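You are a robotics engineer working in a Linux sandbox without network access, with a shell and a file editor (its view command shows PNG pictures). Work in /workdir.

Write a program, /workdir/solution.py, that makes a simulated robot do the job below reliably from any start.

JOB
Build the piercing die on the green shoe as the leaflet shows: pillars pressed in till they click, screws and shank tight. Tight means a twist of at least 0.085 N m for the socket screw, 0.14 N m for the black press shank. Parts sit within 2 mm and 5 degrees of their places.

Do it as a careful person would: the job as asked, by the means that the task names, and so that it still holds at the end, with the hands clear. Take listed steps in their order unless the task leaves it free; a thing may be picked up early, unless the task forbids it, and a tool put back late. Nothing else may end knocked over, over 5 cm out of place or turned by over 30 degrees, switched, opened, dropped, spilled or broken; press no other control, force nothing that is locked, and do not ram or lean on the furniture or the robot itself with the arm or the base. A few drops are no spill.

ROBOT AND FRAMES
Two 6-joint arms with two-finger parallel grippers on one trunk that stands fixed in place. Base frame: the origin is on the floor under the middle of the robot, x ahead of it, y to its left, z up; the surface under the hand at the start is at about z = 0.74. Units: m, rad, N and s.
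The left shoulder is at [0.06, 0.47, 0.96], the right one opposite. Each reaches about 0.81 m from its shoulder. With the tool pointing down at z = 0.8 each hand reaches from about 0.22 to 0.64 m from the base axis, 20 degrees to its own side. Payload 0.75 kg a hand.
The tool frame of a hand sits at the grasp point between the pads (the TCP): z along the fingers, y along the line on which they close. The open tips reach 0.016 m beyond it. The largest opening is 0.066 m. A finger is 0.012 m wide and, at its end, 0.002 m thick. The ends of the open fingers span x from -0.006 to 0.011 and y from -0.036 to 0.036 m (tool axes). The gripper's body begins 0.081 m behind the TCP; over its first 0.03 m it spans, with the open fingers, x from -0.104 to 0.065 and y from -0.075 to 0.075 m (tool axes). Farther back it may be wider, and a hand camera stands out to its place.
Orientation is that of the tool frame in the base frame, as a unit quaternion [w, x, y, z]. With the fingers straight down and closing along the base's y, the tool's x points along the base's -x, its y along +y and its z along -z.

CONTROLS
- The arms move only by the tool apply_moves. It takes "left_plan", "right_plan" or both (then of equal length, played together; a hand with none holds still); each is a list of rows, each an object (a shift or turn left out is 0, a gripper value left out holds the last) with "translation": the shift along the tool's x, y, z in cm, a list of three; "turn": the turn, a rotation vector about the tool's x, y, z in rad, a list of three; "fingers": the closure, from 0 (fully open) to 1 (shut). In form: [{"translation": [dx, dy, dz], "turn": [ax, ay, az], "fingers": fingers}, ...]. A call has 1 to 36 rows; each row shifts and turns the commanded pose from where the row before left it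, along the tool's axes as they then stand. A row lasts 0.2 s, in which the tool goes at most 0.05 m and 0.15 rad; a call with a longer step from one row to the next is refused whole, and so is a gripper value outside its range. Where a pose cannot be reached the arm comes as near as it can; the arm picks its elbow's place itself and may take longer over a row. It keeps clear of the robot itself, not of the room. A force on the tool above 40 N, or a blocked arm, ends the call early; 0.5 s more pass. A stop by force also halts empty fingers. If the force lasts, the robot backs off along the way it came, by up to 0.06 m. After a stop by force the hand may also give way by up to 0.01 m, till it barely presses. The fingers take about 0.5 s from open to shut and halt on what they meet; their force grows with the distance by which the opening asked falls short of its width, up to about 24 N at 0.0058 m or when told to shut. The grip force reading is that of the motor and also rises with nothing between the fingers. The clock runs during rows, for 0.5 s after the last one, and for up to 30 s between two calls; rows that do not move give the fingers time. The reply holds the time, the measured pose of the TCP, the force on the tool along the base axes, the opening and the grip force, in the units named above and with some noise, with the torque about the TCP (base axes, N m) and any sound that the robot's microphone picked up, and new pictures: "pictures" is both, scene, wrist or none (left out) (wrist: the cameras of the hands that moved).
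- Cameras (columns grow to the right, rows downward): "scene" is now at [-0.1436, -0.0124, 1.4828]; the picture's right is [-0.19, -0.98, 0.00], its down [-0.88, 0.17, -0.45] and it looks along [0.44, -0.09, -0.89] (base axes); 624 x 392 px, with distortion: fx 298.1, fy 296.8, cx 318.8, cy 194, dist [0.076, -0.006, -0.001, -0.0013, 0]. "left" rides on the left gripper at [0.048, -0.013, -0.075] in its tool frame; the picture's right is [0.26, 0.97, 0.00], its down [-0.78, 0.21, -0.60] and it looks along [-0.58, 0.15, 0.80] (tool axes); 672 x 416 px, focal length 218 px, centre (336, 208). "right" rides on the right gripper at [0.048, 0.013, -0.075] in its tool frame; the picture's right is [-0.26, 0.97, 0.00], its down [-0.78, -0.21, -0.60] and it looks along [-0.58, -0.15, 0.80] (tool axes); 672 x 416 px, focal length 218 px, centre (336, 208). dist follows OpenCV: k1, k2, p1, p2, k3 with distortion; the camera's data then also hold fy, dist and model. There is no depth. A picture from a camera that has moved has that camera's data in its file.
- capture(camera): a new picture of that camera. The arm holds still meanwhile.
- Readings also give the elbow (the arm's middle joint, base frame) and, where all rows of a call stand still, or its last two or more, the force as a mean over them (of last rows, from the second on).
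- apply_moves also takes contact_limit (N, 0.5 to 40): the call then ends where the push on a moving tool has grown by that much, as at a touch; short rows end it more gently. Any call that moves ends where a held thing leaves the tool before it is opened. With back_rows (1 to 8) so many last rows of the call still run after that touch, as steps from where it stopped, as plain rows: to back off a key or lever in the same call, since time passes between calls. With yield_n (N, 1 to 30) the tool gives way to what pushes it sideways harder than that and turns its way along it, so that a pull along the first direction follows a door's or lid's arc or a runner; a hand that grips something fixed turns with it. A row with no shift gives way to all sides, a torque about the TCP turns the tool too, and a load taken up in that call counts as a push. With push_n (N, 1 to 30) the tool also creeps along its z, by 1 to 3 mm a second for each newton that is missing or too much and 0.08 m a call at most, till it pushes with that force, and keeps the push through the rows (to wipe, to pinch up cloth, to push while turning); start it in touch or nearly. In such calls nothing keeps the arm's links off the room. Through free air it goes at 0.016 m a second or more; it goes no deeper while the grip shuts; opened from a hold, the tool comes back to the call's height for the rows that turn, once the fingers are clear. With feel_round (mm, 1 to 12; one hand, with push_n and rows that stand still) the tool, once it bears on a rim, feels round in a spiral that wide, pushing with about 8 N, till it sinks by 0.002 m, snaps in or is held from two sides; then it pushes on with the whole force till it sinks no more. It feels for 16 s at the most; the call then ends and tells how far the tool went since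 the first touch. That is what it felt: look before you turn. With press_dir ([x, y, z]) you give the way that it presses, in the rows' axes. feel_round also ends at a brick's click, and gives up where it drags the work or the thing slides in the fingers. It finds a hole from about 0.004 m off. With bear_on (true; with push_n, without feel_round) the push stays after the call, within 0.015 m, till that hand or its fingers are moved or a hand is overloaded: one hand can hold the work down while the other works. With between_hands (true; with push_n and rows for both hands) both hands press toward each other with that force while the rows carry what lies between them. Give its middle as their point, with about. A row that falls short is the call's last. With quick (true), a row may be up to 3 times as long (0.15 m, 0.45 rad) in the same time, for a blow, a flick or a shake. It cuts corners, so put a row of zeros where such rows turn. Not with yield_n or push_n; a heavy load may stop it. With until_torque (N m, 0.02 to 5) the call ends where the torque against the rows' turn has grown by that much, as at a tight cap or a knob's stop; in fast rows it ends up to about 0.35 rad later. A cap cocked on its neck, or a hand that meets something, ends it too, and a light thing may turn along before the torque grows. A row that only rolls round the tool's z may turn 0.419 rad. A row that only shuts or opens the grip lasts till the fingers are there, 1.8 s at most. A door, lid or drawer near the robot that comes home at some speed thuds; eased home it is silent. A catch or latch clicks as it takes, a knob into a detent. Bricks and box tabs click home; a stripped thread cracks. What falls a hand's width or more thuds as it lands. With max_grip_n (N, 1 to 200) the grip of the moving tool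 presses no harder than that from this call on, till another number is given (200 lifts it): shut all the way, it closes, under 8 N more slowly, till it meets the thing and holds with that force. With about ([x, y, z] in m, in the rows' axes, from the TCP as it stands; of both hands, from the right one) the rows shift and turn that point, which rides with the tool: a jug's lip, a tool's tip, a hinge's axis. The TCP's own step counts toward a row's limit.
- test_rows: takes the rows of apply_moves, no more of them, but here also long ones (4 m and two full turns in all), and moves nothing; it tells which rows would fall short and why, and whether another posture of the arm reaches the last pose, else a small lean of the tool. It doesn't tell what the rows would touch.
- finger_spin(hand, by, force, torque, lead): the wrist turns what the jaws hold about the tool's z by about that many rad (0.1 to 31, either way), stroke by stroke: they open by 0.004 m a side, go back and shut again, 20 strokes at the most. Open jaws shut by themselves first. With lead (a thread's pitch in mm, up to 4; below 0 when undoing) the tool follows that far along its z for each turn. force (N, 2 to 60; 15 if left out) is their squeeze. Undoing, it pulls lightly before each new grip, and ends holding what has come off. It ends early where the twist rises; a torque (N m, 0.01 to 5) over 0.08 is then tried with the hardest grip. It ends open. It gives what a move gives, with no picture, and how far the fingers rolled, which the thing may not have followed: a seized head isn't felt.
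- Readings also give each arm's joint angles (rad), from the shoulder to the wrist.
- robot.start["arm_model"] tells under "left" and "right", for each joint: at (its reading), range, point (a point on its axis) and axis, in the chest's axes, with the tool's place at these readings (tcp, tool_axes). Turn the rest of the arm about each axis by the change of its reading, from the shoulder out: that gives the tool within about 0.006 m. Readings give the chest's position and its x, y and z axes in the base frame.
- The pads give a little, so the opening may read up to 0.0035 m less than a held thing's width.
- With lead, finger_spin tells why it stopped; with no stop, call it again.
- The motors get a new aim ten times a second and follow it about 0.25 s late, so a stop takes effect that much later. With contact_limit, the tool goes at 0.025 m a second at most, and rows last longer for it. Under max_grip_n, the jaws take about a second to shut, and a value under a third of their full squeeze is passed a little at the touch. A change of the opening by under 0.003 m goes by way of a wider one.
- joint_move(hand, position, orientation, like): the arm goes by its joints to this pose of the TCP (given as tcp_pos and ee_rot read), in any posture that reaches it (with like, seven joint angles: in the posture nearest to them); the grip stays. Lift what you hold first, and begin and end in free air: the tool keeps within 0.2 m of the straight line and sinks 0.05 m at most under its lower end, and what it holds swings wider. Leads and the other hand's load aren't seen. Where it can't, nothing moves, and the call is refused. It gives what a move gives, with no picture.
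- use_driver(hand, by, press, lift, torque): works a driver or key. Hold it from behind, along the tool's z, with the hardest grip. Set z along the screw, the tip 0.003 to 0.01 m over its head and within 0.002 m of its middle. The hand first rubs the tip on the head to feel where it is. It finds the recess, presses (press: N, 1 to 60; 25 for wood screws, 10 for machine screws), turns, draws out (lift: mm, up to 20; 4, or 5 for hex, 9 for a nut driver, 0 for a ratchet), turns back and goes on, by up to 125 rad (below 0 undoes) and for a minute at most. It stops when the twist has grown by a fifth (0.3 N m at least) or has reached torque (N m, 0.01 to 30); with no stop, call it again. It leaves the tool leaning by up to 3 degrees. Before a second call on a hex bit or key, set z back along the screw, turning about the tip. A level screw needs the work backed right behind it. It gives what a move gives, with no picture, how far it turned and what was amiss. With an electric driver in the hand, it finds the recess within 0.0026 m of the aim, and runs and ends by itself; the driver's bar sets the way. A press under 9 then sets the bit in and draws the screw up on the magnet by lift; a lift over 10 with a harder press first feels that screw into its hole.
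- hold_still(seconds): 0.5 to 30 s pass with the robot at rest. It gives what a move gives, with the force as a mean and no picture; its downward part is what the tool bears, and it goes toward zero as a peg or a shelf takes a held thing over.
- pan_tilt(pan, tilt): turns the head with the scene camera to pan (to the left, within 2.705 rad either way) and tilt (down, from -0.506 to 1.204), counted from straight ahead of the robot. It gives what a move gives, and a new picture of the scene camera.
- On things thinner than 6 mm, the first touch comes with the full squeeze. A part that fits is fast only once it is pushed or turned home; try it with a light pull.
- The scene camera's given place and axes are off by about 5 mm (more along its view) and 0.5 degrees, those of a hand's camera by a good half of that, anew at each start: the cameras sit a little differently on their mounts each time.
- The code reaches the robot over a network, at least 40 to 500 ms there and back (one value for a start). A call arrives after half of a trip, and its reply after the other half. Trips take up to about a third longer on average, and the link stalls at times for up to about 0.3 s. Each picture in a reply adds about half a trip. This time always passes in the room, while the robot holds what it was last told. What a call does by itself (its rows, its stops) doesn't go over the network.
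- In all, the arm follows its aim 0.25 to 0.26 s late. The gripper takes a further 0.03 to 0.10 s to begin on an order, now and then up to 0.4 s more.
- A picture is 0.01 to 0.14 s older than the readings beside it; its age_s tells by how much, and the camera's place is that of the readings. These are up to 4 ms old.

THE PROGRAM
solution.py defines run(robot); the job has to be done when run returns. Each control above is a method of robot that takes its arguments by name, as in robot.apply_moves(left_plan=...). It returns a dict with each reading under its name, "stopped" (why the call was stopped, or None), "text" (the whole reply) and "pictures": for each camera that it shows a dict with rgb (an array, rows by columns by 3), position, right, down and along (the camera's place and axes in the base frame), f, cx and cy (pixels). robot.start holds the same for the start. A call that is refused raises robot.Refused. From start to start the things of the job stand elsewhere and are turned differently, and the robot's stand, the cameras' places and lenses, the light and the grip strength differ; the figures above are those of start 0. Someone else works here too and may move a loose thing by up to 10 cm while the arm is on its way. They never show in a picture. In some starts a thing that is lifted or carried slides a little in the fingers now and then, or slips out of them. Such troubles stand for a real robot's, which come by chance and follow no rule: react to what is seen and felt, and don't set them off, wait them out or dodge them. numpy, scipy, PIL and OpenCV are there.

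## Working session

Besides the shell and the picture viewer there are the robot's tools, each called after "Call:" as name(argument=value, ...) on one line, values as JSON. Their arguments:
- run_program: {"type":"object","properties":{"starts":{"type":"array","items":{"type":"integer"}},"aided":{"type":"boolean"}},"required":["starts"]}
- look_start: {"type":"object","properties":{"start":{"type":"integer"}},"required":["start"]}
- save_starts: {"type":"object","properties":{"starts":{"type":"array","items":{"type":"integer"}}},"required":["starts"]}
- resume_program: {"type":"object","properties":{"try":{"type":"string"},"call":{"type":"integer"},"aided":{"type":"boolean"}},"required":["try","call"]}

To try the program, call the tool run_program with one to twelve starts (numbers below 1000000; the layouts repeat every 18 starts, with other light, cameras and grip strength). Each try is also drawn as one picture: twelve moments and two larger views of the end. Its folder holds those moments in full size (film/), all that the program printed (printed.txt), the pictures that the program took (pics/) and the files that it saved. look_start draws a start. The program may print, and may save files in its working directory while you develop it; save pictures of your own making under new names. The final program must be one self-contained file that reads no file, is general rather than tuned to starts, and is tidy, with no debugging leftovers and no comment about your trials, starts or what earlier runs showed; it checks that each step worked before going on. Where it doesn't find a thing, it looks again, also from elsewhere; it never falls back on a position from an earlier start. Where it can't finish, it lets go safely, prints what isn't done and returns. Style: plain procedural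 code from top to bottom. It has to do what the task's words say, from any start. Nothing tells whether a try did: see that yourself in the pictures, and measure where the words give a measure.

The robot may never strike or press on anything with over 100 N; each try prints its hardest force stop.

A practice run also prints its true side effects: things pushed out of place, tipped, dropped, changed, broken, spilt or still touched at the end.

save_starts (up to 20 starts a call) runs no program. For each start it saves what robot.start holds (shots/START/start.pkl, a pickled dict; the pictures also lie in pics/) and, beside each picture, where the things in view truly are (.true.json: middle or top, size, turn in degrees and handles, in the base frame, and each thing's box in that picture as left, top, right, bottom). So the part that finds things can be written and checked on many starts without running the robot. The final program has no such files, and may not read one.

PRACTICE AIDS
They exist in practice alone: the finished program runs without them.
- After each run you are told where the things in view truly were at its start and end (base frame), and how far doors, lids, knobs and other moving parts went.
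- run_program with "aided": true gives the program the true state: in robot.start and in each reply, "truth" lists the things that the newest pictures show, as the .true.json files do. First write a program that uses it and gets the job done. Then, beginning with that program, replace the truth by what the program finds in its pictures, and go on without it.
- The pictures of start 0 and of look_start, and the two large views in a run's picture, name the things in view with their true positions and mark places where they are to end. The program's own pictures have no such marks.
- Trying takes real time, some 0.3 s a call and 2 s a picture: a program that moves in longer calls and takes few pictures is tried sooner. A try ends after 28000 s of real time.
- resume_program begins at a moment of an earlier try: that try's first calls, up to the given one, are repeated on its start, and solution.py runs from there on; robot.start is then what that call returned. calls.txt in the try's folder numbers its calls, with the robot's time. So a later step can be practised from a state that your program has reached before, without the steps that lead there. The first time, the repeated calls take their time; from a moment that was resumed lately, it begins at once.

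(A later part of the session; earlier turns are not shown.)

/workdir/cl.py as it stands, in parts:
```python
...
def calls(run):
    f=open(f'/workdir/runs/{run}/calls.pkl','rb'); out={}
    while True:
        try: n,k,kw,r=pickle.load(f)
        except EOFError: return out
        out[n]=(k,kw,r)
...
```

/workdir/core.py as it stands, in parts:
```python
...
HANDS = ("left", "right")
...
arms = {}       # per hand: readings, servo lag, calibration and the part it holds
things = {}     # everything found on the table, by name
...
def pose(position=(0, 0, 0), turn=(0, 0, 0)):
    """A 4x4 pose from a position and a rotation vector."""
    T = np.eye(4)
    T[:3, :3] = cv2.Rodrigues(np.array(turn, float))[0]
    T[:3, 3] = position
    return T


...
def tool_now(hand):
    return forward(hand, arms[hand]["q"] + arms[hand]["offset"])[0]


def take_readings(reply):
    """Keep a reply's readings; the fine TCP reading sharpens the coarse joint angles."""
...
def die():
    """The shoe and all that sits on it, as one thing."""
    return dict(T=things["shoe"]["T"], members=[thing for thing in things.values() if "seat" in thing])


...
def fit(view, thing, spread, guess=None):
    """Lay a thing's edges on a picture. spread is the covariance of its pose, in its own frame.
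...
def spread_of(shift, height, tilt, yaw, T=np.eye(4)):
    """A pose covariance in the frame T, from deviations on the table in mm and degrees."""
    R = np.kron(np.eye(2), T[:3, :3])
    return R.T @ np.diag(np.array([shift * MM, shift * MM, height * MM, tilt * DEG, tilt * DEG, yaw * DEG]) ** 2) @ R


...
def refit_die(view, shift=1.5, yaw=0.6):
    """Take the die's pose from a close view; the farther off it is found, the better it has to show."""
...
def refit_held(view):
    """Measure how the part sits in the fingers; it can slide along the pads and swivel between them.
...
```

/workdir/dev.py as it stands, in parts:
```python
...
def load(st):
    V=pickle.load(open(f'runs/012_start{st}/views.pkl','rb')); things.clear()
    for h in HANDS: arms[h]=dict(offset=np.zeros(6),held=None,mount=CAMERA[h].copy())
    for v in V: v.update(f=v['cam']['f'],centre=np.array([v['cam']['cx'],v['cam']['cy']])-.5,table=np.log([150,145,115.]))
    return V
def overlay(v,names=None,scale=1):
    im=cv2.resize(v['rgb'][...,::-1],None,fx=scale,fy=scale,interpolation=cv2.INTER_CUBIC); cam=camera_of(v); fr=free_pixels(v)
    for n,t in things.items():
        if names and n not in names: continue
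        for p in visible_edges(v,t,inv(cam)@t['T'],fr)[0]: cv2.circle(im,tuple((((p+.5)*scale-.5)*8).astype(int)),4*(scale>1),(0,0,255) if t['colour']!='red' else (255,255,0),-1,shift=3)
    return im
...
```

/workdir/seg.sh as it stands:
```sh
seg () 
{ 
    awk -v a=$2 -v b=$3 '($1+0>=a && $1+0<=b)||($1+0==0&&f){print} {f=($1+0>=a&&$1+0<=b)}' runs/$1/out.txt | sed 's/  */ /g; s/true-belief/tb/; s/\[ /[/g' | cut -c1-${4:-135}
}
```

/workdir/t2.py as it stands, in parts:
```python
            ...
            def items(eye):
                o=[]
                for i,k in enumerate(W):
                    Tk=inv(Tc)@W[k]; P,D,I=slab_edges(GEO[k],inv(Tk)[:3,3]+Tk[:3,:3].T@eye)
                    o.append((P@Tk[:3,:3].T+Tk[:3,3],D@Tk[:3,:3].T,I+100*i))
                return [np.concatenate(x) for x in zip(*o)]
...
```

```bash
cd /workdir; . seg.sh; grep -n "STATE" runs/043_start152/out.txt | tail -2;  grep -n "STATE" runs/043_start153/out.txt | tail -2;  grep -n "STATE" runs/043_start160/out.txt | tail -2; n=$(grep "STATE step 14" runs/043_start152/out.txt | awk '{print $1}'); seg 043_start152 $n $((n+40)) 150; sed -n 150,175p harness.py; cat exp_punch.py
```

```text
522: 591 1432  == STATE step 13 blue plate
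545: 618 1497  == STATE step 14 shank
584: 746 1705  == STATE step 13 blue plate
607: 771 1759  == STATE step 14 shank
68: 119  328  == STATE step 0 die plate
134: 195  477  == STATE step 1 stripper
 618 1497 fit die s0.67 n178 s0.67 n180 s0.67 n180 [2.3 -0.5 -0.5] tb [-1.3 1.2 11. ] z
 618 1497 fit blue plate s0.97 n226 [-0.3 0.8 -1. 0.3 0.1 0.1] tb [-1. 1.4 1. ] z[0.832, 0.842] tilt 0 yaw -91.0
 618 1497 = off_seat -1.0
 618 1497 = off_seat -1.0
 618 1497 == STATE step 14 shank
 618 1497 bring shank [0. 0. 92.5] 5.0 <function screw_down at 0x7fa11e8968e0>
 618 1497 pick_up shank right c0.5 lean 20
 621 1506 fit shank s0.75 n97 [0.8 -0.5 -0.8 0. -0.1 -0. ] tb [-0. 2. 1.6] z[0.74, 0.789] tilt 0 yaw 102.0
 624 1513 draw_out right [560.1 -130. 738.6]
 625 1515 = move [199. 213.7 16.9] tilt 0.1 F[-1. -0. -8.] tz0.00 o24.2
 626 1516 held shank 0.95 [1. 0.2 0.3 -0.4 -1. -0. ] tb [-0.7 2.5 0.9] z[0.759, 0.809] tilt 0 yaw 103.0
 626 1516 set_down right [0. 0. 97.5] True
 629 1524 held shank 0.96 [0. 0.1 0.1 -0.2 -0.2 0. ] tb [-1.1 -0.3 3.2] z[0.864, 0.914] tilt 1 yaw 130.0
 629 1524 fit die s0.77 n394 [-0.3 0.8 0.1] tb [-1. 0.4 11. ] z
 629 1524 feed right [350. 74.6 837.5] 4.0
 632 1529 = trim [0.5 0.6 103.7] tilt 0.2 F[-9. -16. -2.] tz0.01 o24.2
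 633 1530 = dip 5.2 [1.8 0.1 100.4] tilt 0.3 F[-2. -1. 2.] tz-0.01 o24.2
 634 1535 = stir 2.0 2.5 [-0.5 0.1 98.8] tilt 0.3 F[-3. -5. 1.] tz0.07 o24.2
 635 1540 = stir 3.5 2.5 [0.7 1.7 97.9] tilt 0.1 F[-2. -5. 2.] tz-0.01 o24.2
 635 1540 = feed 0.4
 637 1545 # apply_moves None ['heard: thud, thud, thud']
 639 1548 fit die s0.77 n444 [0.3 -0. -0.1] tb [-1.3 0.4 11. ] z
 639 1548 fit shank s0.12 n100 [0.3 0.1 4.1 0.2 0. 0. ] tb [401.7 118.4 -849.3] z[-0.005, 0.03] tilt 90 yaw -74.0
 639 1548 side_view right [0.4 0.1 0.9]
 642 1555 fit die s0.82 n640 [0.1 0.4 0. ] tb [-1.4 0. 11. ] z
 642 1555 fit shank s0.21 n95 [-0.1 0.1 0.8 -0.2 0.1 -0. ] tb [401.6 118. -849.3] z[-0.005, 0.03] tilt 90 yaw -74.0
 642 1555 = seen_on_die NOT SEEN
shank is not seen where it was put
 642 1555 look_for shank 0
 642 1555 survey 0
            for k in t: t[k].update(KINDS[kind_of(k)])
            for k in t:
                for kind,seat,_ in STEPS:
                    if 'seat' in t[k] and kind==kind_of(k) and np.allclose(t[k]['seat'][:2,3],np.array(seat[:2])*MM): t[k]['seat']=seat_at(*seat)
            link['robot']=w; arms.update(a); things.update(t); table_top.update(tt)
            try:
                if more['step']<0: C.draw_near()
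                for step in STEPS[max(more['step'],0):until]: C.do_step(*step)
            except Trouble as e: P('TROUBLE',e)
            if until is not None and until<len(STEPS): save('until',step=until,home=S['home'])
            elif ending: C.let_go(); C.push_back(S['home']); C.park()
        else: C.run(w)
    except BaseException: traceback.print_exc(file=sys.stdout)
    P('END cpu %.0f'%time.process_time())
import sys; sys.path.insert(0,'/workdir')
import harness as Hn, core as C, numpy as np
from core import *
def run(robot):
    of=C.feed; off=[np.zeros(2)]
    def feed(hand,S,entry):
        y=tool_now(hand)[:3,1]; x=np.cross(y,(0,0,1)); d=(off[0][0]*x+off[0][1]*y)*MM; d[2]=0; off[0]=np.zeros(2)
        return of(hand,pose(d)@S,entry)
    C.feed=feed
    def do_step(kind,seat,early):
        seat=seat_at(*seat); name='punch 4'
        for o in [(0,0),(1,0),(-1,0),(2,0),(-2,0),(0,1.5),(0,-1.5),(1.5,1.5),(-1.5,-1.5),(1.5,-1.5),(-1.5,1.5),(0,0)]:
            off[0]=np.array(o,float); Hn.P('TRIAL',o); Hn.S['t_step']=Hn.S['t'] or 1e9
            try:
                way=C.best_way(name,raised(seat,early*MM)); C.pick_up(way); C.set_down(way['hand'],way['target']@about_z(way['spins'][1]),True); C.off_seat(name,seat)
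            except Trouble as e: Hn.P('TROUBLE',e); C.put_aside()
    C.do_step=do_step
    Hn.go(robot,resume=('037_start122',515),until=10)
```

```bash
cd /workdir; cat > t61.py <<'E'
import sys,pickle,numpy as np
import core as C
from core import *
np.set_printoptions(precision=1,suppress=True,linewidth=200)
run,a,b,hand=sys.argv[1],int(sys.argv[2]),int(sys.argv[3]),sys.argv[4]
import glob,os
vs=sorted(int(os.path.basename(p)[:-4]) for p in glob.glob(f'runs/{run}/views/*.pkl'))
v,ar,th=pickle.load(open(f'runs/{run}/views/{max(x for x in vs if x<=a)}.pkl','rb')); arms.update(ar); things.update(th)
f=open(f'runs/{run}/calls.pkl','rb')
while True:
    try: n,k,kw,r=pickle.load(f)
    except EOFError: break
    if a<=n<=b:
        for h in HANDS: arms[h]['held']=None
        take_readings(r); T=tool_now(hand)@pose((0,0,.016)); 
        plan=kw.get(hand+'_plan',[])
        print(n,'%.1f'%r['time_s'],k,len(plan),[round(p['fingers'],2) for p in plan if 'fingers' in p],'tip',T[:3,3]*1e3,'z',T[:3,2]*100,'F',np.round(r[hand+'_ft_force']),'o%.1f'%(r[hand+'_opening']*1e3),'g%.0f'%r[hand+'_gripper_force'],'q',np.round(arms[hand]['q'],2).tolist() if len(sys.argv)>5 else '',str(r.get('stopped') or '')[:40])
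E
python t61.py 043_start152 629 639 right; ls runs/043_start152 runs/043_start152/film; cat t44.py
```

```text
629 1524.0 apply_moves 1 [] tip [351.7  77.2 889.4] z [ 14.9  28.9 -94.6] F [ 4.  8. -1.] o24.2 g20 q  
630 1526.2 apply_moves 4 [] tip [352.   77.4 873.2] z [ 14.8  29.  -94.6] F [1. 3. 4.] o24.2 g20 q  
631 1527.4 apply_moves 1 [] tip [352.   77.7 871.9] z [ 14.6  29.  -94.6] F [-10. -18.  -3.] o24.2 g20 q  
632 1528.6 apply_moves 1 [] tip [352.1  77.9 872. ] z [ 14.6  29.  -94.6] F [ -9. -16.  -2.] o24.2 g20 q  
633 1530.2 apply_moves 3 [] tip [351.6  76.9 868.7] z [ 14.3  28.5 -94.8] F [-2. -1.  2.] o24.2 g20 q  
634 1535.2 apply_moves 20 [] tip [351.7  78.9 867.1] z [ 14.6  29.2 -94.5] F [-3. -5.  1.] o24.2 g20 q  
635 1540.2 apply_moves 20 [] tip [353.4  77.8 866.2] z [ 14.1  29.1 -94.6] F [-2. -5.  2.] o24.2 g20 q  
636 1541.9 apply_moves 3 [] tip [353.6  77.4 865.6] z [ 14.2  28.9 -94.7] F [ 9. 19.  1.] o24.2 g20 q  
637 1545.2 apply_moves 10 [0.38] tip [346.4  60.8 913.4] z [ 14.1  28.6 -94.8] F [ 9. 17. -1.] o41.2 g0 q  
638 1546.4 joint_move 0 [] tip [346.5  60.8 913.3] z [ 14.2  28.7 -94.7] F [ 4. 11.  2.] o41.2 g0 q  
639 1547.7 apply_moves 1 [] tip [346.9  60.6 913.4] z [ 14.3  28.6 -94.7] F [ 1.  1. -2.] o41.2 g0 q  
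runs/043_start152:
calls.pkl
calls.txt
film
film.png
lost_642.pkl
lost_700.pkl
lost_754.pkl
out.txt
pics
printed.txt
solution.py
state_103.pkl
state_134.pkl
state_239.pkl
state_30.pkl
state_342.pkl
state_364.pkl
state_388.pkl
state_413.pkl
state_447.pkl
state_471.pkl
state_504.pkl
state_532.pkl
state_560.pkl
state_591.pkl
state_618.pkl
state_76.pkl
views

runs/043_start152/film:
00_0s.png
01_53s.png
02_128s.png
03_217s.png
04_342s.png
05_472s.png
06_727s.png
07_1002s.png
08_1244s.png
09_1455s.png
10_1799s.png
11_2039s.png
from t43 import *
ims=[]
for a in sys.argv[1:]:
    run,n=a.split('/'); v=view(run,int(n)); name=arms[v['hand']]['held']; th=things[name]; T0=th['T']
    u=project(v,carry(inv(camera_of(v))@T0,(0,0,th['size'][2]*.75))).astype(int); s=5
    crop=lambda im:im[(u[1]-35)*s:(u[1]+35)*s,(u[0]-35)*s:(u[0]+35)*s]
    A=crop(overlay(v,['x'],s)); B=crop(overlay(v,[name],s)); C.refit_held(v); D=crop(overlay(v,[name],s)); ims.append(np.vstack([A,B,D]))
cv2.imwrite('v/a.png',np.hstack(ims))
```

```bash
cd /workdir; cat dev.py; cat t43.py | head -30; cat > t62.py <<'E'
# show views with overlay: t62.py RUN/N ... [names=]
import sys,pickle
from core import *
import core as C
from dev import *
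def view(run,n):
    v,a,t=pickle.load(open(f'runs/{run}/views/{n}.pkl','rb')); arms.clear(); arms.update(a); things.clear(); things.update(t); v['rgb']=cv2.imdecode(v['rgb'],1); return v
if __name__=='__main__':
    ims=[]
    for a in sys.argv[2:]:
        run,n=a.split('/'); v=view(run,int(n)); ims.append(overlay(v,sys.argv[1].split(','),1)[:370])
    while len(ims)%2: ims.append(ims[0]*0)
    cv2.imwrite('v/a.png',np.vstack([np.hstack(ims[i:i+2]) for i in range(0,len(ims),2)]))
E
python t62.py shank 043_start152/629 043_start152/639
```

```text
import pickle,json,time,sys
import core as C
from core import *
np.set_printoptions(precision=2,suppress=True,linewidth=200)
STARTS=[0,1,2,4,5,6,7,8,10,12,13,16]
def load(st):
    V=pickle.load(open(f'runs/012_start{st}/views.pkl','rb')); things.clear()
    for h in HANDS: arms[h]=dict(offset=np.zeros(6),held=None,mount=CAMERA[h].copy())
    for v in V: v.update(f=v['cam']['f'],centre=np.array([v['cam']['cx'],v['cam']['cy']])-.5,table=np.log([150,145,115.]))
    return V
def overlay(v,names=None,scale=1):
    im=cv2.resize(v['rgb'][...,::-1],None,fx=scale,fy=scale,interpolation=cv2.INTER_CUBIC); cam=camera_of(v); fr=free_pixels(v)
    for n,t in things.items():
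        if names and n not in names: continue
        for p in visible_edges(v,t,inv(cam)@t['T'],fr)[0]: cv2.circle(im,tuple((((p+.5)*scale-.5)*8).astype(int)),4*(scale>1),(0,0,255) if t['colour']!='red' else (255,255,0),-1,shift=3)
    return im
def grid(ims,n):
    ims=ims+[ims[0]*0]*(-len(ims)%n); return np.vstack([np.hstack(ims[i:i+n]) for i in range(0,len(ims),n)])
"""refit_held on logged views"""
import glob,re,sys,os
from dev import *
np.set_printoptions(precision=1,suppress=True,linewidth=200)
def view(run,n):
    v,a,t=pickle.load(open(f'runs/{run}/views/{n}.pkl','rb')); v['rgb']=cv2.imdecode(v['rgb'],1); arms.update(a); things.clear(); things.update(t); return v
def cases(kinds,pat='03[1-9]'):
  for f in sorted(glob.glob(f'runs/{pat}_start*/out.txt')):
    run=f.split('/')[1]; base=None; cnt=9
    for l in open(f):
        m=re.search(r'fit (\w+ ?\w*) s[\d.]+ n\d+ \[.*?\] true-belief \[(.*?)\]',l)
        if m and not m.group(1).startswith('die s'): base=np.array(m.group(2).split(),float)
        if 'pick_up' in l: cnt=0
        m=re.search(r'^\s*(\d+).*held ([a-z]+(?: plate)?)(?: \d)? ([\d. ]+)\[(.*?)\] true-belief \[(.*?)\]',l)
        if m and (cnt:=cnt+1)==1 and m.group(2) in kinds and os.path.exists(f'runs/{run}/views/{m.group(1)}.pkl'):
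            ch=np.array(m.group(4).split(),float); tb=np.array(m.group(5).split(),float)
            yield run,int(m.group(1)),ch,tb,base
if __name__=='__main__':
  E=[]
  for run,n,ch,tb,base in cases(sys.argv[1:]):
    v=view(run,n); th=things[arms[v['hand']]['held']]; T0=th['T']; c0=centre_of(th); sc=[]; f=C.fit
    T1=T0.copy(); T1[:3,:3]=T0[:3,:3]@cv2.Rodrigues(ch[3:]*DEG)[0]; T1[:3,3]+=ch[:3]*1e-3
    truth=centre_of(dict(th,T=T1))+(tb-base)*1e-3
    def ff(*a): r=f(*a); sc.append('%.2f/%d'%(r['score'],r['count'])); return r
    C.fit=ff; C.refit_held(v); C.fit=f
    e=(centre_of(th)-truth)*1e3; E.append(np.linalg.norm(e)); real=(truth-c0)*1e3
    if E[-1]>3 or np.linalg.norm(real)>3: print(run,n,arms[v['hand']]['held'],*sc,'real',real,'left',e)
  print(len(E),np.percentile(E,[50,90,95,99]))
```

View /workdir/v/a.png

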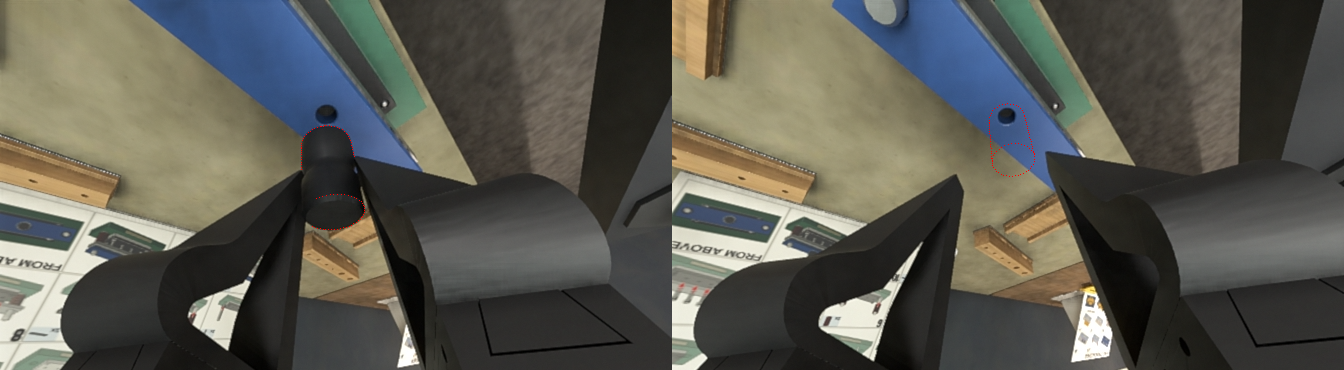

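```bash
cd /workdir; cat > t63.py <<'E'
"""height error of the hand over the die: truth versus what the view gives"""
import glob,re,sys,os
from t43 import view
from dev import *
np.set_printoptions(precision=1,suppress=True,linewidth=200)
rows=[]
for f in sorted(glob.glob('runs/04[13]_start*/out.txt')):
    run=f.split('/')[1]; L=open(f).read().split('\n')
    for i,l in enumerate(L):
        m=re.search(r'^\s*(\d+).*held ([a-z]+(?: plate)?)(?: \d)? ([\d. ]+)\[(.*?)\] true-belief \[(.*?)\]',l)
        if m and 'fit die' in L[i+1] and 'feed' in L[i+2] and m.group(2) in sys.argv[1:]:
            tb=np.array(m.group(5).split(),float); v=view(run,int(m.group(1))); C.refit_held(v); C.refit_die(v)
            r=fit(v,die(),spread_of(2,3,0.15,0.3)); d=(r['T']-things['shoe']['T'])[:3,3]*1e3
            fe=next(x for x in L[i+2:] if '= feed' in x or 'SystemExit' in x).split()[-1]
            print(run,m.group(1),m.group(2),'true z %.1f'%tb[2],'view %.1f'%-d[2],d[:2],'s%.2f n%d'%(r['score'],r['count']),'feed',fe); rows.append((tb[2],-d[2]))
rows=np.array(rows); print(rows.mean(0),rows.std(0),(rows[:,0]-rows[:,1]).std())
E
python t63.py shank
```

```text
041_start127 741 shank true z 3.1 view 1.0 [ 0. -0.] s0.79 n419 feed -2.1
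041_start141 598 shank true z 1.6 view 0.3 [0. 0.] s0.84 n443 feed -0.8
041_start142 797 shank true z 2.3 view -0.3 [-0. -0.] s0.78 n430 feed -1.3
041_start144 593 shank true z 2.1 view 0.5 [0. 0.] s0.81 n413 feed -1.4
041_start148 635 shank true z 3.3 view 1.3 [ 0.1 -0.4] s0.69 n526 feed -2.2
041_start149 720 shank true z 0.6 view 0.3 [ 0. -0.] s0.74 n477 feed -0.1
041_start155 610 shank true z 0.6 view 0.4 [0.  0.2] s0.81 n258 feed -0.9
041_start159 771 shank true z 1.0 view 0.3 [0.  0.1] s0.85 n412 feed -0.3
043_start145 731 shank true z 2.1 view 1.1 [ 0.  -0.1] s0.75 n441 feed -1.8
043_start146 633 shank true z 0.4 view -0.3 [ 0.  -0.1] s0.82 n342 feed 0.3
043_start147 606 shank true z 1.5 view 0.4 [0.1 0.2] s0.77 n355 feed -0.9
043_start150 725 shank true z 2.5 view 0.5 [-0.   0.2] s0.88 n246 feed -1.5
043_start151 625 shank true z 1.9 view 0.4 [0.1 0.1] s0.76 n386 feed -1.3
043_start152 629 shank true z 3.2 view 1.8 [0.1 0.6] s0.76 n397 feed 0.4
043_start153 838 shank true z 8.8 view -0.3 [ 0. -0.] s0.86 n237 feed -4.5
043_start153 848 shank true z 8.8 view -0.4 [ 0.  -0.1] s0.85 n237 feed -4.5
043_start153 856 shank true z 9.1 view -0.4 [ 0. -0.] s0.85 n237 feed -5.8
043_start153 865 shank true z 8.6 view -0.5 [ 0. -0.] s0.85 n249 feed -4.9
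043_start153 873 shank true z 9.1 view -0.2 [ 0. -0.] s0.83 n239 feed -4.3
043_start153 882 shank true z 8.6 view -0.3 [ 0. -0.] s0.84 n234 feed -4.5
043_start154 868 shank true z 3.9 view 1.2 [0.1 0.3] s0.73 n207 feed -2.8
043_start156 729 shank true z 1.6 view -0.6 [ 0.  -0.1] s0.86 n364 feed -1.6
043_start161 671 shank true z 1.6 view -0.0 [ 0. -0.] s0.73 n468 feed -0.9
[3.8 0.3] [3.1 0.6] 3.4443052475658376
```

```bash
cd /workdir; for f in runs/04[013]_start*/out.txt; do awk -v f=$f '/STATE step 14/{on=1} on&&/held shank/{tb=$0; sub(/.*true-belief /,"",tb); sub(/ z\[.*/,"",tb)} on&&/feed (left|right)/{printf "%s %s ", substr(f,6,12), tb; g=1} g&&/= (trim|dip|stir|move)/{s=$0; sub(/.*= /,"",s); sub(/ tilt.*F/," F",s); sub(/ tz.*/,"",s); gsub(/  +/," ",s); gsub(/\[ /,"[",s); sub(/ F\[.*/,"",s); printf "%s | ", s} g&&/= feed/{print ""; g=0}' $f; done | sed 's/  */ /g; s/\[ /[/g' | cut -c1-190
```

```text
041_start127 [4.5 -2. 3.1] trim [-1.1 0.6 105.4] | dip 6.9 [-0. 0.7 98.5] | stir 2.0 2.5 [-0.8 0.4 95.5] | stir 3.5 2.5 [-0.3 0.3 95.4] | 
041_start141 [-3.2 1.3 1.6] trim [-0.4 0.4 104.9] | dip 6.4 [-0.5 1.3 99.7] | stir 2.0 2.5 [-0.9 0.4 96.7] | stir 3.5 2.5 [-1.1 0.6 96.7] | 
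041_start142 [1.4 0.9 2.3] trim [-0.6 -0.2 103.3] | dip 4.8 [-0.4 -0.2 99.7] | stir 2.0 2.5 [-0.2 0.3 96.2] | stir 3.5 2.5 [-0.8 0.4 96.2] | 
041_start144 [4.3 0.4 2.1] trim [-1.1 1.1 106.9] | dip 8.4 [-0.3 0.8 99.6] | stir 2.0 2.5 [-0.1 0.1 96.1] | stir 3.5 2.5 [-1. 0.6 96.1] | 
041_start148 [-3.4 -5.3 3.3] trim [-0.9 0.5 104.2] | dip 5.7 [0.6 -0.6 98.6] | stir 2.0 2.5 [0.4 -0.3 95.5] | stir 3.5 2.5 [-0.6 0.2 95.3] | 
041_start149 [-3. 4.8 0.6] trim [-0.2 0.4 106. ] | dip 7.5 [0.5 0.4 100.9] | stir 2.0 2.5 [0.3 0.5 97.6] | stir 3.5 2.5 [-0.7 1.1 97.4] | 
041_start155 [-4.2 -1.2 0.6] trim [-0.2 -0.5 104. ] | dip 5.5 [1. -0.7 97.2] | stir 2.0 2.5 [0. 0.1 97.1] | stir 3.5 2.5 [0.1 -0.6 96.6] | 
041_start159 [-2.8 1.9 1. ] trim [0.6 -0.7 104.2] | dip 5.7 [0.4 -0.9 101. ] | stir 2.0 2.5 [0.3 -0.6 97.2] | stir 3.5 2.5 [-0.5 0.1 97.2] | 
043_start145 [4.8 -1.4 2.1] trim [-0.6 0.3 102.1] | dip 3.6 [0.1 -0.4 99.3] | stir 2.0 2.5 [0.3 -0.4 95.9] | stir 3.5 2.5 [-0.2 -0. 95.7] | 
043_start146 [-3.5 -1.4 0.4] trim [0.2 -0.3 104. ] | dip 5.5 [-0.2 -0.8 100.8] | stir 2.0 2.5 [0.1 -0.7 98. ] | stir 3.5 2.5 [-1.1 -0.6 97.8] | 
043_start147 [-11.9 0.1 1.5] trim [-0.2 0.6 102.5] | dip 4.0 [0.3 0.5 100.1] | stir 2.0 2.5 [-0.7 0.6 96.6] | stir 3.5 2.5 [-0.6 0.5 96.6] | 
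043_start150 [8.3 -3.1 2.5] trim [0.5 -0.6 105.3] | dip 6.8 [1.4 -1.2 100. ] | stir 2.0 2.5 [-0. -1.2 96.2] | stir 3.5 2.5 [-0.4 -0.9 96. ] | 
043_start151 [-4.4 -3.8 1.9] trim [-1.1 0.6 105.6] | dip 7.1 [-0.4 0.5 99.5] | stir 2.0 2.5 [-1. 0.2 96.3] | stir 3.5 2.5 [-2.3 1. 96.2] | 
043_start152 [-1.1 -0.3 3.2] trim [0.5 0.6 103.7] | dip 5.2 [1.8 0.1 100.4] | stir 2.0 2.5 [-0.5 0.1 98.8] | stir 3.5 2.5 [0.7 1.7 97.9] | 
043_start153 [-5.1 -11.2 1.6] trim [434.8 91.8 15. ] | dip 5.5 [434.9 91.6 11.4] | 
043_start153 [-2. -0.2 8.8] trim [-1.8 0.6 106.2] | dip 7.7 [-0.4 -1.2 97.4] | stir 2.0 2.5 [0.9 -1.6 93.2] | stir 3.5 2.5 [-1. -1. 93.] | 
043_start153 [-2.1 -0.5 8.8] trim [-0.2 2.3 108. ] | dip 9.5 [1.3 0.3 97.3] | stir 2.0 2.5 [2.5 0. 92.9] | stir 3.5 2.5 [-1.7 1.2 93. ] | 
043_start153 [-1.7 -1. 9.1] trim [-1.9 -0.5 103.2] | dip 4.7 [-0.1 -1.9 96. ] | stir 2.0 2.5 [-2.8 -3.2 93.1] | stir 3.5 2.5 [-3.9 -3.9 91.7] | 
043_start153 [-1.9 -0.6 8.6] trim [0.2 -0.1 102.4] | dip 3.9 [0.7 -2.4 96.1] | stir 2.0 2.5 [0.1 -2.7 92.9] | stir 3.5 2.5 [-1.6 -1.5 92.6] | 
043_start153 [-1.6 -1.1 9.1] trim [0.8 2.3 104.2] | dip 5.7 [2.1 0.8 98.9] | stir 2.0 2.5 [4.3 2.4 94.2] | stir 3.5 2.5 [1.3 0.3 93.2] | 
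043_start153 [-1.1 -0.1 8.6] trim [-3.1 -1.8 101.9] | dip 3.4 [-2.2 -2.4 98.9] | stir 2.0 2.5 [0.4 -4.5 93.8] | stir 3.5 2.5 [-3.2 -4.3 93. ] | 
043_start153 [-4.6 -1.7 10.4] trim [460.1 90.4 -1.4] | dip 3.0 [460.3 90.1 -4.2] | 
043_start153 [-4.7 -1. 9.8] trim [459.9 94.3 0.6] | dip 3.6 [459.9 92.7 -2.2] | 
043_start154 [1.2 3.7 3.9] trim [0.5 -0.7 102.5] | dip 4.0 [-0.5 -0.6 101.4] | stir 2.0 2.5 [-2.3 -2.2 98.2] | stir 3.5 2.5 [1.3 -0. 94.7] | 
043_start156 [-0.8 -0.2 1. ] trim [430.4 110.1 16.1] | dip 6.6 [430.7 106.9 11. ] | 
043_start156 [-0.4 -1.4 1.6] trim [-1.1 0.6 105.3] | dip 6.8 [0.7 -1.2 98.1] | stir 2.0 2.5 [-0.1 -0.2 96.4] | stir 3.5 2.5 [-0.2 -0. 95.9] | 
043_start161 [-3.3 -3.1 1.6] trim [-0.1 0. 104.6] | dip 6.1 [1. 0.2 100.3] | stir 2.0 2.5 [0.8 -0.2 96.9] | stir 3.5 2.5 [-0.1 1.1 96.6] | 
```

```bash
cd /workdir; . seg.sh; grep -E "shank \[" runs/043_start153/out.txt | head -3; seg 043_start153 771 838 150 | grep -v "= move"; seg 043_start153 888 915 150
```

```text
  30  117   = likeliest shank [np.float64(0.77)]
  30  117  shank [ 523. -186.  764.] 
 771 1759  bring shank [ 0.   0.  92.5] 5.0 <function screw_down at 0x7f2aa45d28e0>
 771 1759 fit die s0.69 n195 [0.8 0.8 -0. ] tb [-1.3 -1. 11. ] z
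 771 1759 fit blue plate s0.95 n227 [-0. -0.4 0.3 0.2 -0.1 0.1] tb [-1.3 -0.6 -0.3] z[0.832, 0.842] tilt 0 yaw -90.0
 771 1759 = off_seat 0.3
 771 1759 = off_seat 0.3
 771 1759 == STATE step 14 shank
 771 1759 bring shank [0. 0. 92.5] 5.0 <function screw_down at 0x7f2aa45d28e0>
 771 1759 pick_up shank right c0.1 lean 10
 774 1767 fit shank s0.22 n94 [7.9 1.1 0.3 0. 0.1 -0. ] tb [-10.4 -91. -11. ] z[0.739, 0.767] tilt 90 yaw 175.0
shank is no longer where it was
 774 1767 look_for shank 0
 774 1767 survey 0
 804 1891 = likeliest shank [np.float64(0.79), np.float64(0.73), np.float64(0.66), np.float64(0.49)]
 804 1891 found shank [517. -266. 752.] tilt 90 tb [-4.2 -11.1 0.5] z[0.739, 0.767] tilt 90 yaw 175.0
 804 1891 pick_up shank right c13.4 lean -95 spare
 807 1911 fit shank s0.63 n123 [-0.2 0.2 -0.4 -0.2 -0.1 0. ] tb [-3.9 -11.3 1. ] z[0.739, 0.767] tilt 90 yaw 175.0
 807 1911 = settle 2.7
 812 1919 draw_out right [518.2 -241. 752.1]
 814 1922 held shank 0.84 [0.6 0.7 -1.5 -1.1 0.4 -0. ] tb [-3.9 -11.4 1.6] z[0.76, 0.789] tilt 90 yaw 175.0
 814 1922 set_down right [440. -432. 752.5] False
 817 1930 held shank 0.84 [0.2 0.1 -0.2 -0.4 0. -0. ] tb [-5.1 -11.2 1.6] z[0.761, 0.79] tilt 90 yaw 179.0
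 817 1930 feed right [440. -432. 752.5] 0.0
 819 1933 = trim [434.8 91.8 15. ] tilt 90.0 F[-11. -0. 3.] tz-0.08 o24.2
 820 1935 = dip 5.5 [434.9 91.6 11.4] tilt 89.9 F[-3. -1. 1.] tz0.03 o24.2
 820 1935 = feed -1.1
 824 1941 fit shank s0.61 n123 [1.4 0.1 -0.5 0.1 -0.7 -0. ] tb [-4.5 -10.3 1.3] z[0.74, 0.765] tilt 90 yaw 180.0
 824 1941 pick_up shank right c8.8 lean -40
 827 1949 fit shank s0.92 n93 [0.1 1.7 -0.3 -0.4 0.1 0. ] tb [-4.5 -12. 1.5] z[0.74, 0.765] tilt 90 yaw 180.0
 827 1949 = settle 1.7
 832 1957 draw_out right [441.6 -430.2 751.8]
 834 1959 held shank 0.96 [0.4 -0.2 0.1 -0. 0.6 0.1] tb [-4.4 -11.9 0.8] z[0.759, 0.785] tilt 90 yaw 180.0
 834 1959 set_down right [0. 0. 97.5] True
 838 1971 held shank 0.96 [-0.1 -0.6 1. -0.6 -0.2 0. ] tb [-2. -0.2 8.8] z[0.874, 0.924] tilt 179 yaw 44.0
 838 1971 fit die s0.86 n237 [0.1 -0. 0.1] tb [-1.2 -1.2 11. ] z
 838 1971 feed right [349.2 3.2 837.5] 4.0
 888 2080 = stir 3.5 2.5 [-3.2 -4.3 93. ] tilt 0.2 F[-1. 1. 3.] tz-0.01 o22.7
 888 2080 = feed -4.5
 888 2080 draw_out right [349.3 3. 837.5]
 889 2082 = move [-2.7 -5.4 120. ] tilt 0.4 F[-2. -0. -9.] tz-0.19 o22.7
shank does not go in
 889 2082 set_down right [440. -457. 740.] False
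 892 2090 held shank 0.95 [3.1 0.2 0.1 0.1 -1.9 0. ] tb [-4.6 -1.7 10.4] z[0.768, 0.819] tilt 177 yaw 90.0
 892 2090 feed right [440. -457. 740.] 0.0
 894 2093 = trim [460.1 90.4 -1.4] tilt 0.4 F[-15. 1. 3.] tz-0.06 o21.9
 895 2094 = dip 3.0 [460.3 90.1 -4.2] tilt 0.3 F[-2. 0. 3.] tz0.00 o21.9
 895 2094 = feed -4.2
 895 2094 draw_out right [440. -457. 740.]
 896 2096 = move [460.7 89.9 18.1] tilt 0.3 F[13. 0. -8.] tz-0.06 o21.9
 899 2100 held shank 0.95 [0.1 0.1 0. 0.1 -0.1 -0. ] tb [-4.7 -1. 9.8] z[0.77, 0.82] tilt 179 yaw 89.0
 899 2100 feed right [441.3 -457. 740. ] 0.0
 902 2104 = trim [459.9 94.3 0.6] tilt 0.9 F[0. 0. -0.] tz-0.06 o21.9
 903 2106 = dip 3.6 [459.9 92.7 -2.2] tilt 0.4 F[-8. -0. 2.] tz-0.04 o21.9
 903 2106 = feed -2.2
 907 2112 fit shank s0.46 n97 [5.7 1.2 -0.2 -0.2 1.4 0. ] tb [-1. 0. 0.2] z[0.74, 0.79] tilt 180 yaw 89.0
shank is not seen where it was put
 907 2112 look_for shank 0
 907 2112 survey 0
 908 2114 # apply_moves None ['right hand out of reach, approached as far as the arm can: row 6 (row 6: joint 5 at its end (1 is at the shoulder); sho
 910 2117 # apply_moves None ['right hand out of reach, approached as far as the arm can: row 2 (row 2: joint 5 at its end (1 is at the shoulder); sho
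 910 2117 REFUSED joint_move it found no way there; nothing moved
 911 2118 # apply_moves None ['right hand out of reach, approached as far as the arm can: row 2 (row 2: joint 5 at its end (1 is at the shoulder); sho
 911 2118 REFUSED joint_move it found no way there; nothing moved
the way of the right arm is blocked
 911 2118 look_for shank 1
 911 2118 survey 1
 912 2119 # apply_moves None ['right hand out of reach, approached as far as the arm can: row 2 (row 2: joint 5 at its end (1 is at the shoulder); sho
 912 2119 REFUSED joint_move it found no way there; nothing moved
 913 2120 # apply_moves None ['right hand out of reach, approached as far as the arm can: row 1 (row 1: joint 5 at its end (1 is at the shoulder); sho
 913 2120 REFUSED joint_move it found no way there; nothing moved
 914 2122 # apply_moves None ['right hand out of reach, approached as far as the arm can: row 2 (row 2: joint 5 at its end (1 is at the shoulder); sho
 914 2122 REFUSED joint_move it found no way there; nothing moved
the way of the right arm is blocked
 914 2122 look_for shank 2
Traceback (most recent call last):
```

```bash
cd /workdir; python t61.py 043_start153 903 914 right q; grep -E "^ 90[89]|^ 910" runs/043_start153/out.txt | cut -c1-330; sed -n '908,912p' runs/043_start153/calls.txt | cut -c1-400; python - <<'E'
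import pickle,numpy as np
f=open('runs/043_start153/calls.pkl','rb'); last=None
while True:
    try: n,k,kw,r=pickle.load(f)
    except EOFError: break
    for x in r.get('truth',[]):
        if 'shank' in x['name']:
            c=np.array(x['centre'])
            if last is None or np.linalg.norm(c-last)>.01 and n<810: print(n,c)
            last=c
E
. seg.sh; seg 043_start153 560 572
```

```text
903 2105.5 apply_moves 3 [] tip [ 434.  -456.5  763.5] z [-68.2  -0.6 -73.2] F [-8. -0.  2.] o21.9 g28 q [0.01, 0.93, 1.25, 0.05, 1.74, -0.04] 
904 2106.7 apply_moves 3 [] tip [ 434.6 -456.4  763.1] z [-67.9  -0.6 -73.4] F [12.  0. -4.] o21.9 g26 q [0.01, 0.93, 1.25, 0.05, 1.74, -0.04] 
905 2110.6 apply_moves 15 [0.38] tip [ 467.7 -456.6  801.6] z [-68.2  -0.5 -73.2] F [-20.   0.   2.] o41.1 g0 q [0.01, 0.97, 1.02, 0.05, 1.93, -0.04] 
906 2111.6 joint_move 0 [] tip [ 468.3 -456.8  801. ] z [-67.9  -0.5 -73.4] F [13.  0. -1.] o41.1 g0 q [0.01, 0.97, 1.02, 0.05, 1.93, -0.04] 
907 2112.4 apply_moves 1 [] tip [ 468.3 -456.8  801.1] z [-67.9  -0.5 -73.4] F [ 7. -0. -3.] o41.1 g0 q [0.01, 0.97, 1.02, 0.05, 1.93, -0.04] 
908 2114.5 apply_moves 36 [] tip [ 467.5 -456.3  924.9] z [-66.7   0.  -74.5] F [ 2. -0. -5.] o41.1 g0 q [0.01, 0.79, 0.93, 0.06, 2.18, -0.03] 
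909 2115.4 joint_move 0 [] tip [ 467.2 -456.3  927.3] z [-66.6  -0.2 -74.6] F [24. -0.  0.] o41.1 g0 q [0.01, 0.78, 0.93, 0.05, 2.19, -0.03] 
910 2116.6 apply_moves 36 [] tip [ 466.6 -456.4  940.9] z [-64.6   0.1 -76.3] F [18. -0. -1.] o41.1 g0 q [0.01, 0.75, 0.93, 0.06, 2.19, -0.03] 
911 2117.9 apply_moves 36 [] tip [ 466.  -456.   956.2] z [-62.    0.1 -78.4] F [23.  0.  0.] o41.1 g0 q [0.01, 0.71, 0.93, 0.06, 2.19, -0.03] 
912 2119.2 apply_moves 36 [] tip [ 463.5 -456.   971.2] z [-59.5   0.2 -80.3] F [23.  0.  3.] o41.1 g0 q [0.01, 0.67, 0.95, 0.06, 2.19, -0.03] 
913 2120.3 apply_moves 35 [] tip [ 462.8 -456.2  976. ] z [-59.    0.4 -80.8] F [12.  0. -2.] o41.1 g0 q [0.01, 0.66, 0.95, 0.06, 2.19, -0.03] 
914 2121.7 apply_moves 35 [] tip [ 462.1 -455.6  980. ] z [-58.5   0.2 -81.1] F [10. -1. -3.] o41.1 g0 q [0.01, 0.65, 0.95, 0.06, 2.2, -0.03] 
 908 2114     # apply_moves None ['right hand out of reach, approached as far as the arm can: row 6 (row 6: joint 5 at its end (1 is at the shoulder); short by 0.018 m and 0.0 rad)']
 910 2117     # apply_moves None ['right hand out of reach, approached as far as the arm can: row 2 (row 2: joint 5 at its end (1 is at the shoulder); short by 0.007 m and 0.0 rad)']
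 910 2117     REFUSED joint_move it found no way there; nothing moved
908 2114.5 s apply_moves
909 2115.4 s joint_move
910 2116.6 s apply_moves
911 2117.9 s apply_moves
912 2119.2 s apply_moves
1 [ 0.521 -0.188  0.765]
49 [ 0.513 -0.277  0.753]
 561 1273 fit punch plate s0.88 n297 [-0. -0.2 0.6 -0. -0. 0. ] tb [-2.9 -0.6 -0.6] z[0.76, 0.77] tilt 0 yaw -87.0
 562 1274 = settle 1.6
 566 1282 draw_out right [331.9 -281.4 760.6]
 567 1284 = move [284.1 -17.3 40.1] tilt 0.4 F[-2. -1. -15.] tz-0.07 o41.8
 568 1284 held punch plate 0.83 [0.1 -0.1 -0.1 0.3 -0.2 0. ] tb [-3.1 0.4 -0.4] z[0.78, 0.79] tilt 0 yaw -87.0
 568 1284 set_down right [0. 0. 72.] True
 569 1288 # apply_moves stopped in row 15 (right hand): the held thing left the tool; the commanded pose is now the measured one []
punch plate slipped out of the fingers
 569 1288 look_for punch plate 0
 569 1288 survey 0
```

```bash
cd /workdir; . seg.sh; seg 043_start153 30 52 130 | grep -v likeliest; python - <<'E'
import pickle
s=pickle.load(open('shots/0/start.pkl','rb')); m=s['arm_model']['right']
print([j['range'] for j in (m['joints'] if 'joints' in m else m)])
E
grep -h "out of reach" runs/04*/out.txt | sed 's/.*row [0-9]*: //; s/; short.*//' | sort | uniq -c; grep -l "out of reach" runs/04*/out.txt
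```

```text
 30 117 == STATE mapped
 30 117 shoe [500. 2. 751.] 
 30 117 leaflet [733. 69. 873.] 
 30 117 rack [578. 251. 760.] 
 30 117 block [591. -231. 754.] 
 30 117 spring 1 [353. -48. 763.] 
 30 117 spring 2 [611. -53. 763.] 
 30 117 shank [523. -186. 764.] 
 30 117 screw 1 [354. -160. 757.] 
 30 117 screw 2 [412. -24. 758.] 
 30 117 draw_near
 30 117 bring spring 1
 30 117 pick_up spring 1 right c0.0 lean 0 spare
 33 145 fit spring 1 s0.91 n102 [0.4 0.5 -0.3 0. -0.1 0. ] tb [-2.1 -1. 0.4] z[0.74, 0.786] tilt 0 yaw -158.0
 34 146 = settle 2.3
 36 150 draw_out right [353.2 -48. 739.6]
 37 152 = move [48.9 -148. 18.5] tilt 0.2 F[-1. -0. -8.] tz0.00 o24.9
 38 153 held spring 1 0.94 [0.4 -0.2 -0. -0.1 -0.3 0. ] tb [-1.7 -1.1 1. ] z[0.76, 0.806] tilt 0 yaw -158.0
 38 153 set_down right [440. -458.2 740. ] False
 41 161 held spring 1 0.96 [-0.1 0. 0.1 0. 0. 0. ] tb [-5.4 -2. 0.9] z[0.76, 0.807] tilt 1 yaw 149.0
 41 161 feed right [440. -458.2 740. ] 0.0
 43 164 = trim [459.7 -61.2 3.5] tilt 0.5 F[-10. -0. 3.] tz-0.03 o24.9
 44 165 = dip 6.5 [459.5 -62.1 -1.1] tilt 0.4 F[-8. -1. 7.] tz0.01 o24.9
 44 165 = feed -1.1
 48 171 fit spring 1 s0.88 n101 [0.6 0.1 -0.6 -0.1 -0.4 0. ] tb [-4.5 -2. 0.6] z[0.74, 0.786] tilt 0 yaw 148.0
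 48 171 bring screw 2
 48 171 pick_up screw 2 right c0.4 lean -10 spare
 51 181 fit screw 2 s0.83 n41 [-0.1 0.1 -0.1 0. -0. -0. ] tb [-1.9 -1.4 -0.5] z[0.74, 0.774] tilt 0 yaw -109.0
 51 181 = settle 2.5
      6 joint 5 at its end (1 is at the shoulder)
runs/043_start153/out.txtTraceback (most recent call last):
  File "<stdin>", line 3, in <module>
TypeError: string indices must be integers, not 'str'
```

```bash
cd /workdir; python - <<'E'
import pickle,numpy as np
s=pickle.load(open('shots/0/start.pkl','rb')); m=s['arm_model']['right']; print({k:(v['range'] if isinstance(v,dict) else v) for k,v in m.items()} if 'range' not in m else m['range'])
f=open('runs/043_start153/calls.pkl','rb'); out=[]
while True:
    try: n,k,kw,r=pickle.load(f)
    except EOFError: break
    if n>52: break
    for x in r.get('truth',[]):
        if 'shank' in x['name']: out.append((n,x['centre'][1]))
print(out)
E
grep -iE "shank|side eff|moved|someone" runs/043_start153/printed.txt | head; python t61.py 043_start153 30 49 right | cut -c1-90
```

```text
[[-3.05433, 3.05433], [-1.81514, 1.22173], [0.0, 0.0], [0.03491, 3.10669], [-3.05433, 3.05433], [-1.8326, 2.19911], [-3.05433, 3.05433]]
[(1, -0.188), (2, -0.188), (3, -0.188), (4, -0.188), (5, -0.188), (6, -0.188), (7, -0.188), (8, -0.188), (9, -0.188), (10, -0.188), (11, -0.188), (12, -0.188), (13, -0.188), (14, -0.188), (15, -0.188), (16, -0.188), (17, -0.188), (18, -0.188), (19, -0.188), (20, -0.188), (21, -0.188), (22, -0.188), (23, -0.188), (24, -0.188), (25, -0.188), (26, -0.188), (27, -0.188), (28, -0.188), (29, -0.188), (30, -0.188), (31, -0.188), (32, -0.188), (33, -0.188), (34, -0.188), (35, -0.188), (36, -0.188), (37, -0.188), (38, -0.188), (39, -0.188), (40, -0.188), (41, -0.188), (42, -0.188), (43, -0.188), (44, -0.188), (45,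 -0.188), (46, -0.188), (47, -0.188), (48, -0.188), (49, -0.277), (50, -0.277), (51, -0.277), (52, -0.277)]
30 117.2 apply_moves 3 [] tip [ 249.3 -480.3 1013.3] z [  -0.     0.3 -100. ] F [-0. -1.  
31 140.0 apply_moves 28 [] tip [ 352.6  -54.3 1012.4] z [ -4.5  -0.7 -99.9] F [-14. -19.  
32 143.9 apply_moves 15 [0.36] tip [350.7 -49.9 819.8] z [ -4.1   0.2 -99.9] F [-0. -2. -2
33 144.8 apply_moves 1 [] tip [350.7 -49.9 819.8] z [ -4.1   0.2 -99.9] F [3. 5. 0.] o42.1
34 146.2 apply_moves 3 [] tip [351.2 -53.2 816.6] z [ -4.4  -0.6 -99.9] F [-2. -3. -2.] o4
35 148.9 apply_moves 10 [] tip [353.6 -53.1 767.3] z [ -4.1  -0.4 -99.9] F [-2. -5. -2.] o
36 150.3 apply_moves 2 [1.0] tip [353.4 -53.3 767.5] z [ -4.3  -0.6 -99.9] F [-4. -6. -0.]
37 152.0 apply_moves 5 [] tip [352.4 -53.2 786.5] z [ -4.2  -0.8 -99.9] F [-1. -0. -8.] o2
38 152.9 apply_moves 1 [] tip [352.5 -52.9 787. ] z [ -4.2  -0.7 -99.9] F [-0.  1. -8.] o2
39 157.8 apply_moves 20 [] tip [ 436.2 -457.   829. ] z [ -3.7   3.3 -99.9] F [13.  0. -3.
40 160.0 apply_moves 7 [] tip [ 433.5 -460.   786.9] z [ -4.1   3.2 -99.9] F [-7.  1. -2.]
41 160.9 apply_moves 1 [] tip [ 433.7 -460.5  787. ] z [ -4.    2.9 -99.9] F [-3. -0. -2.]
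42 162.9 apply_moves 6 [] tip [ 438.1 -458.3  771.9] z [ -3.2   2.7 -99.9] F [-8.  1.  4.]
43 163.9 apply_moves 1 [] tip [ 438.1 -460.1  771.2] z [ -3.3   1.9 -99.9] F [-10.  -0.   
44 165.2 apply_moves 3 [] tip [ 437.3 -459.9  766.7] z [ -3.8   1.9 -99.9] F [-8. -1.  7.]
45 166.5 apply_moves 3 [] tip [ 437.4 -459.9  766.6] z [ -3.8   2.1 -99.9] F [ 0.  0. -2.]
46 169.4 apply_moves 10 [0.36] tip [ 438.5 -460.4  816.3] z [ -3.9   2.6 -99.9] F [-3. -2.
47 170.3 joint_move 0 [] tip [ 438.9 -460.6  816.6] z [ -3.8   2.4 -99.9] F [ 6.  1. -0.] 
48 171.2 apply_moves 1 [] tip [ 438.8 -460.6  816.5] z [ -3.7   2.4 -99.9] F [6. 0. 0.] o4
49 178.3 apply_moves 20 [] tip [413.  -37.2 816.5] z [-12.6  15.8 -97.9] F [-15. -15.   0.
```

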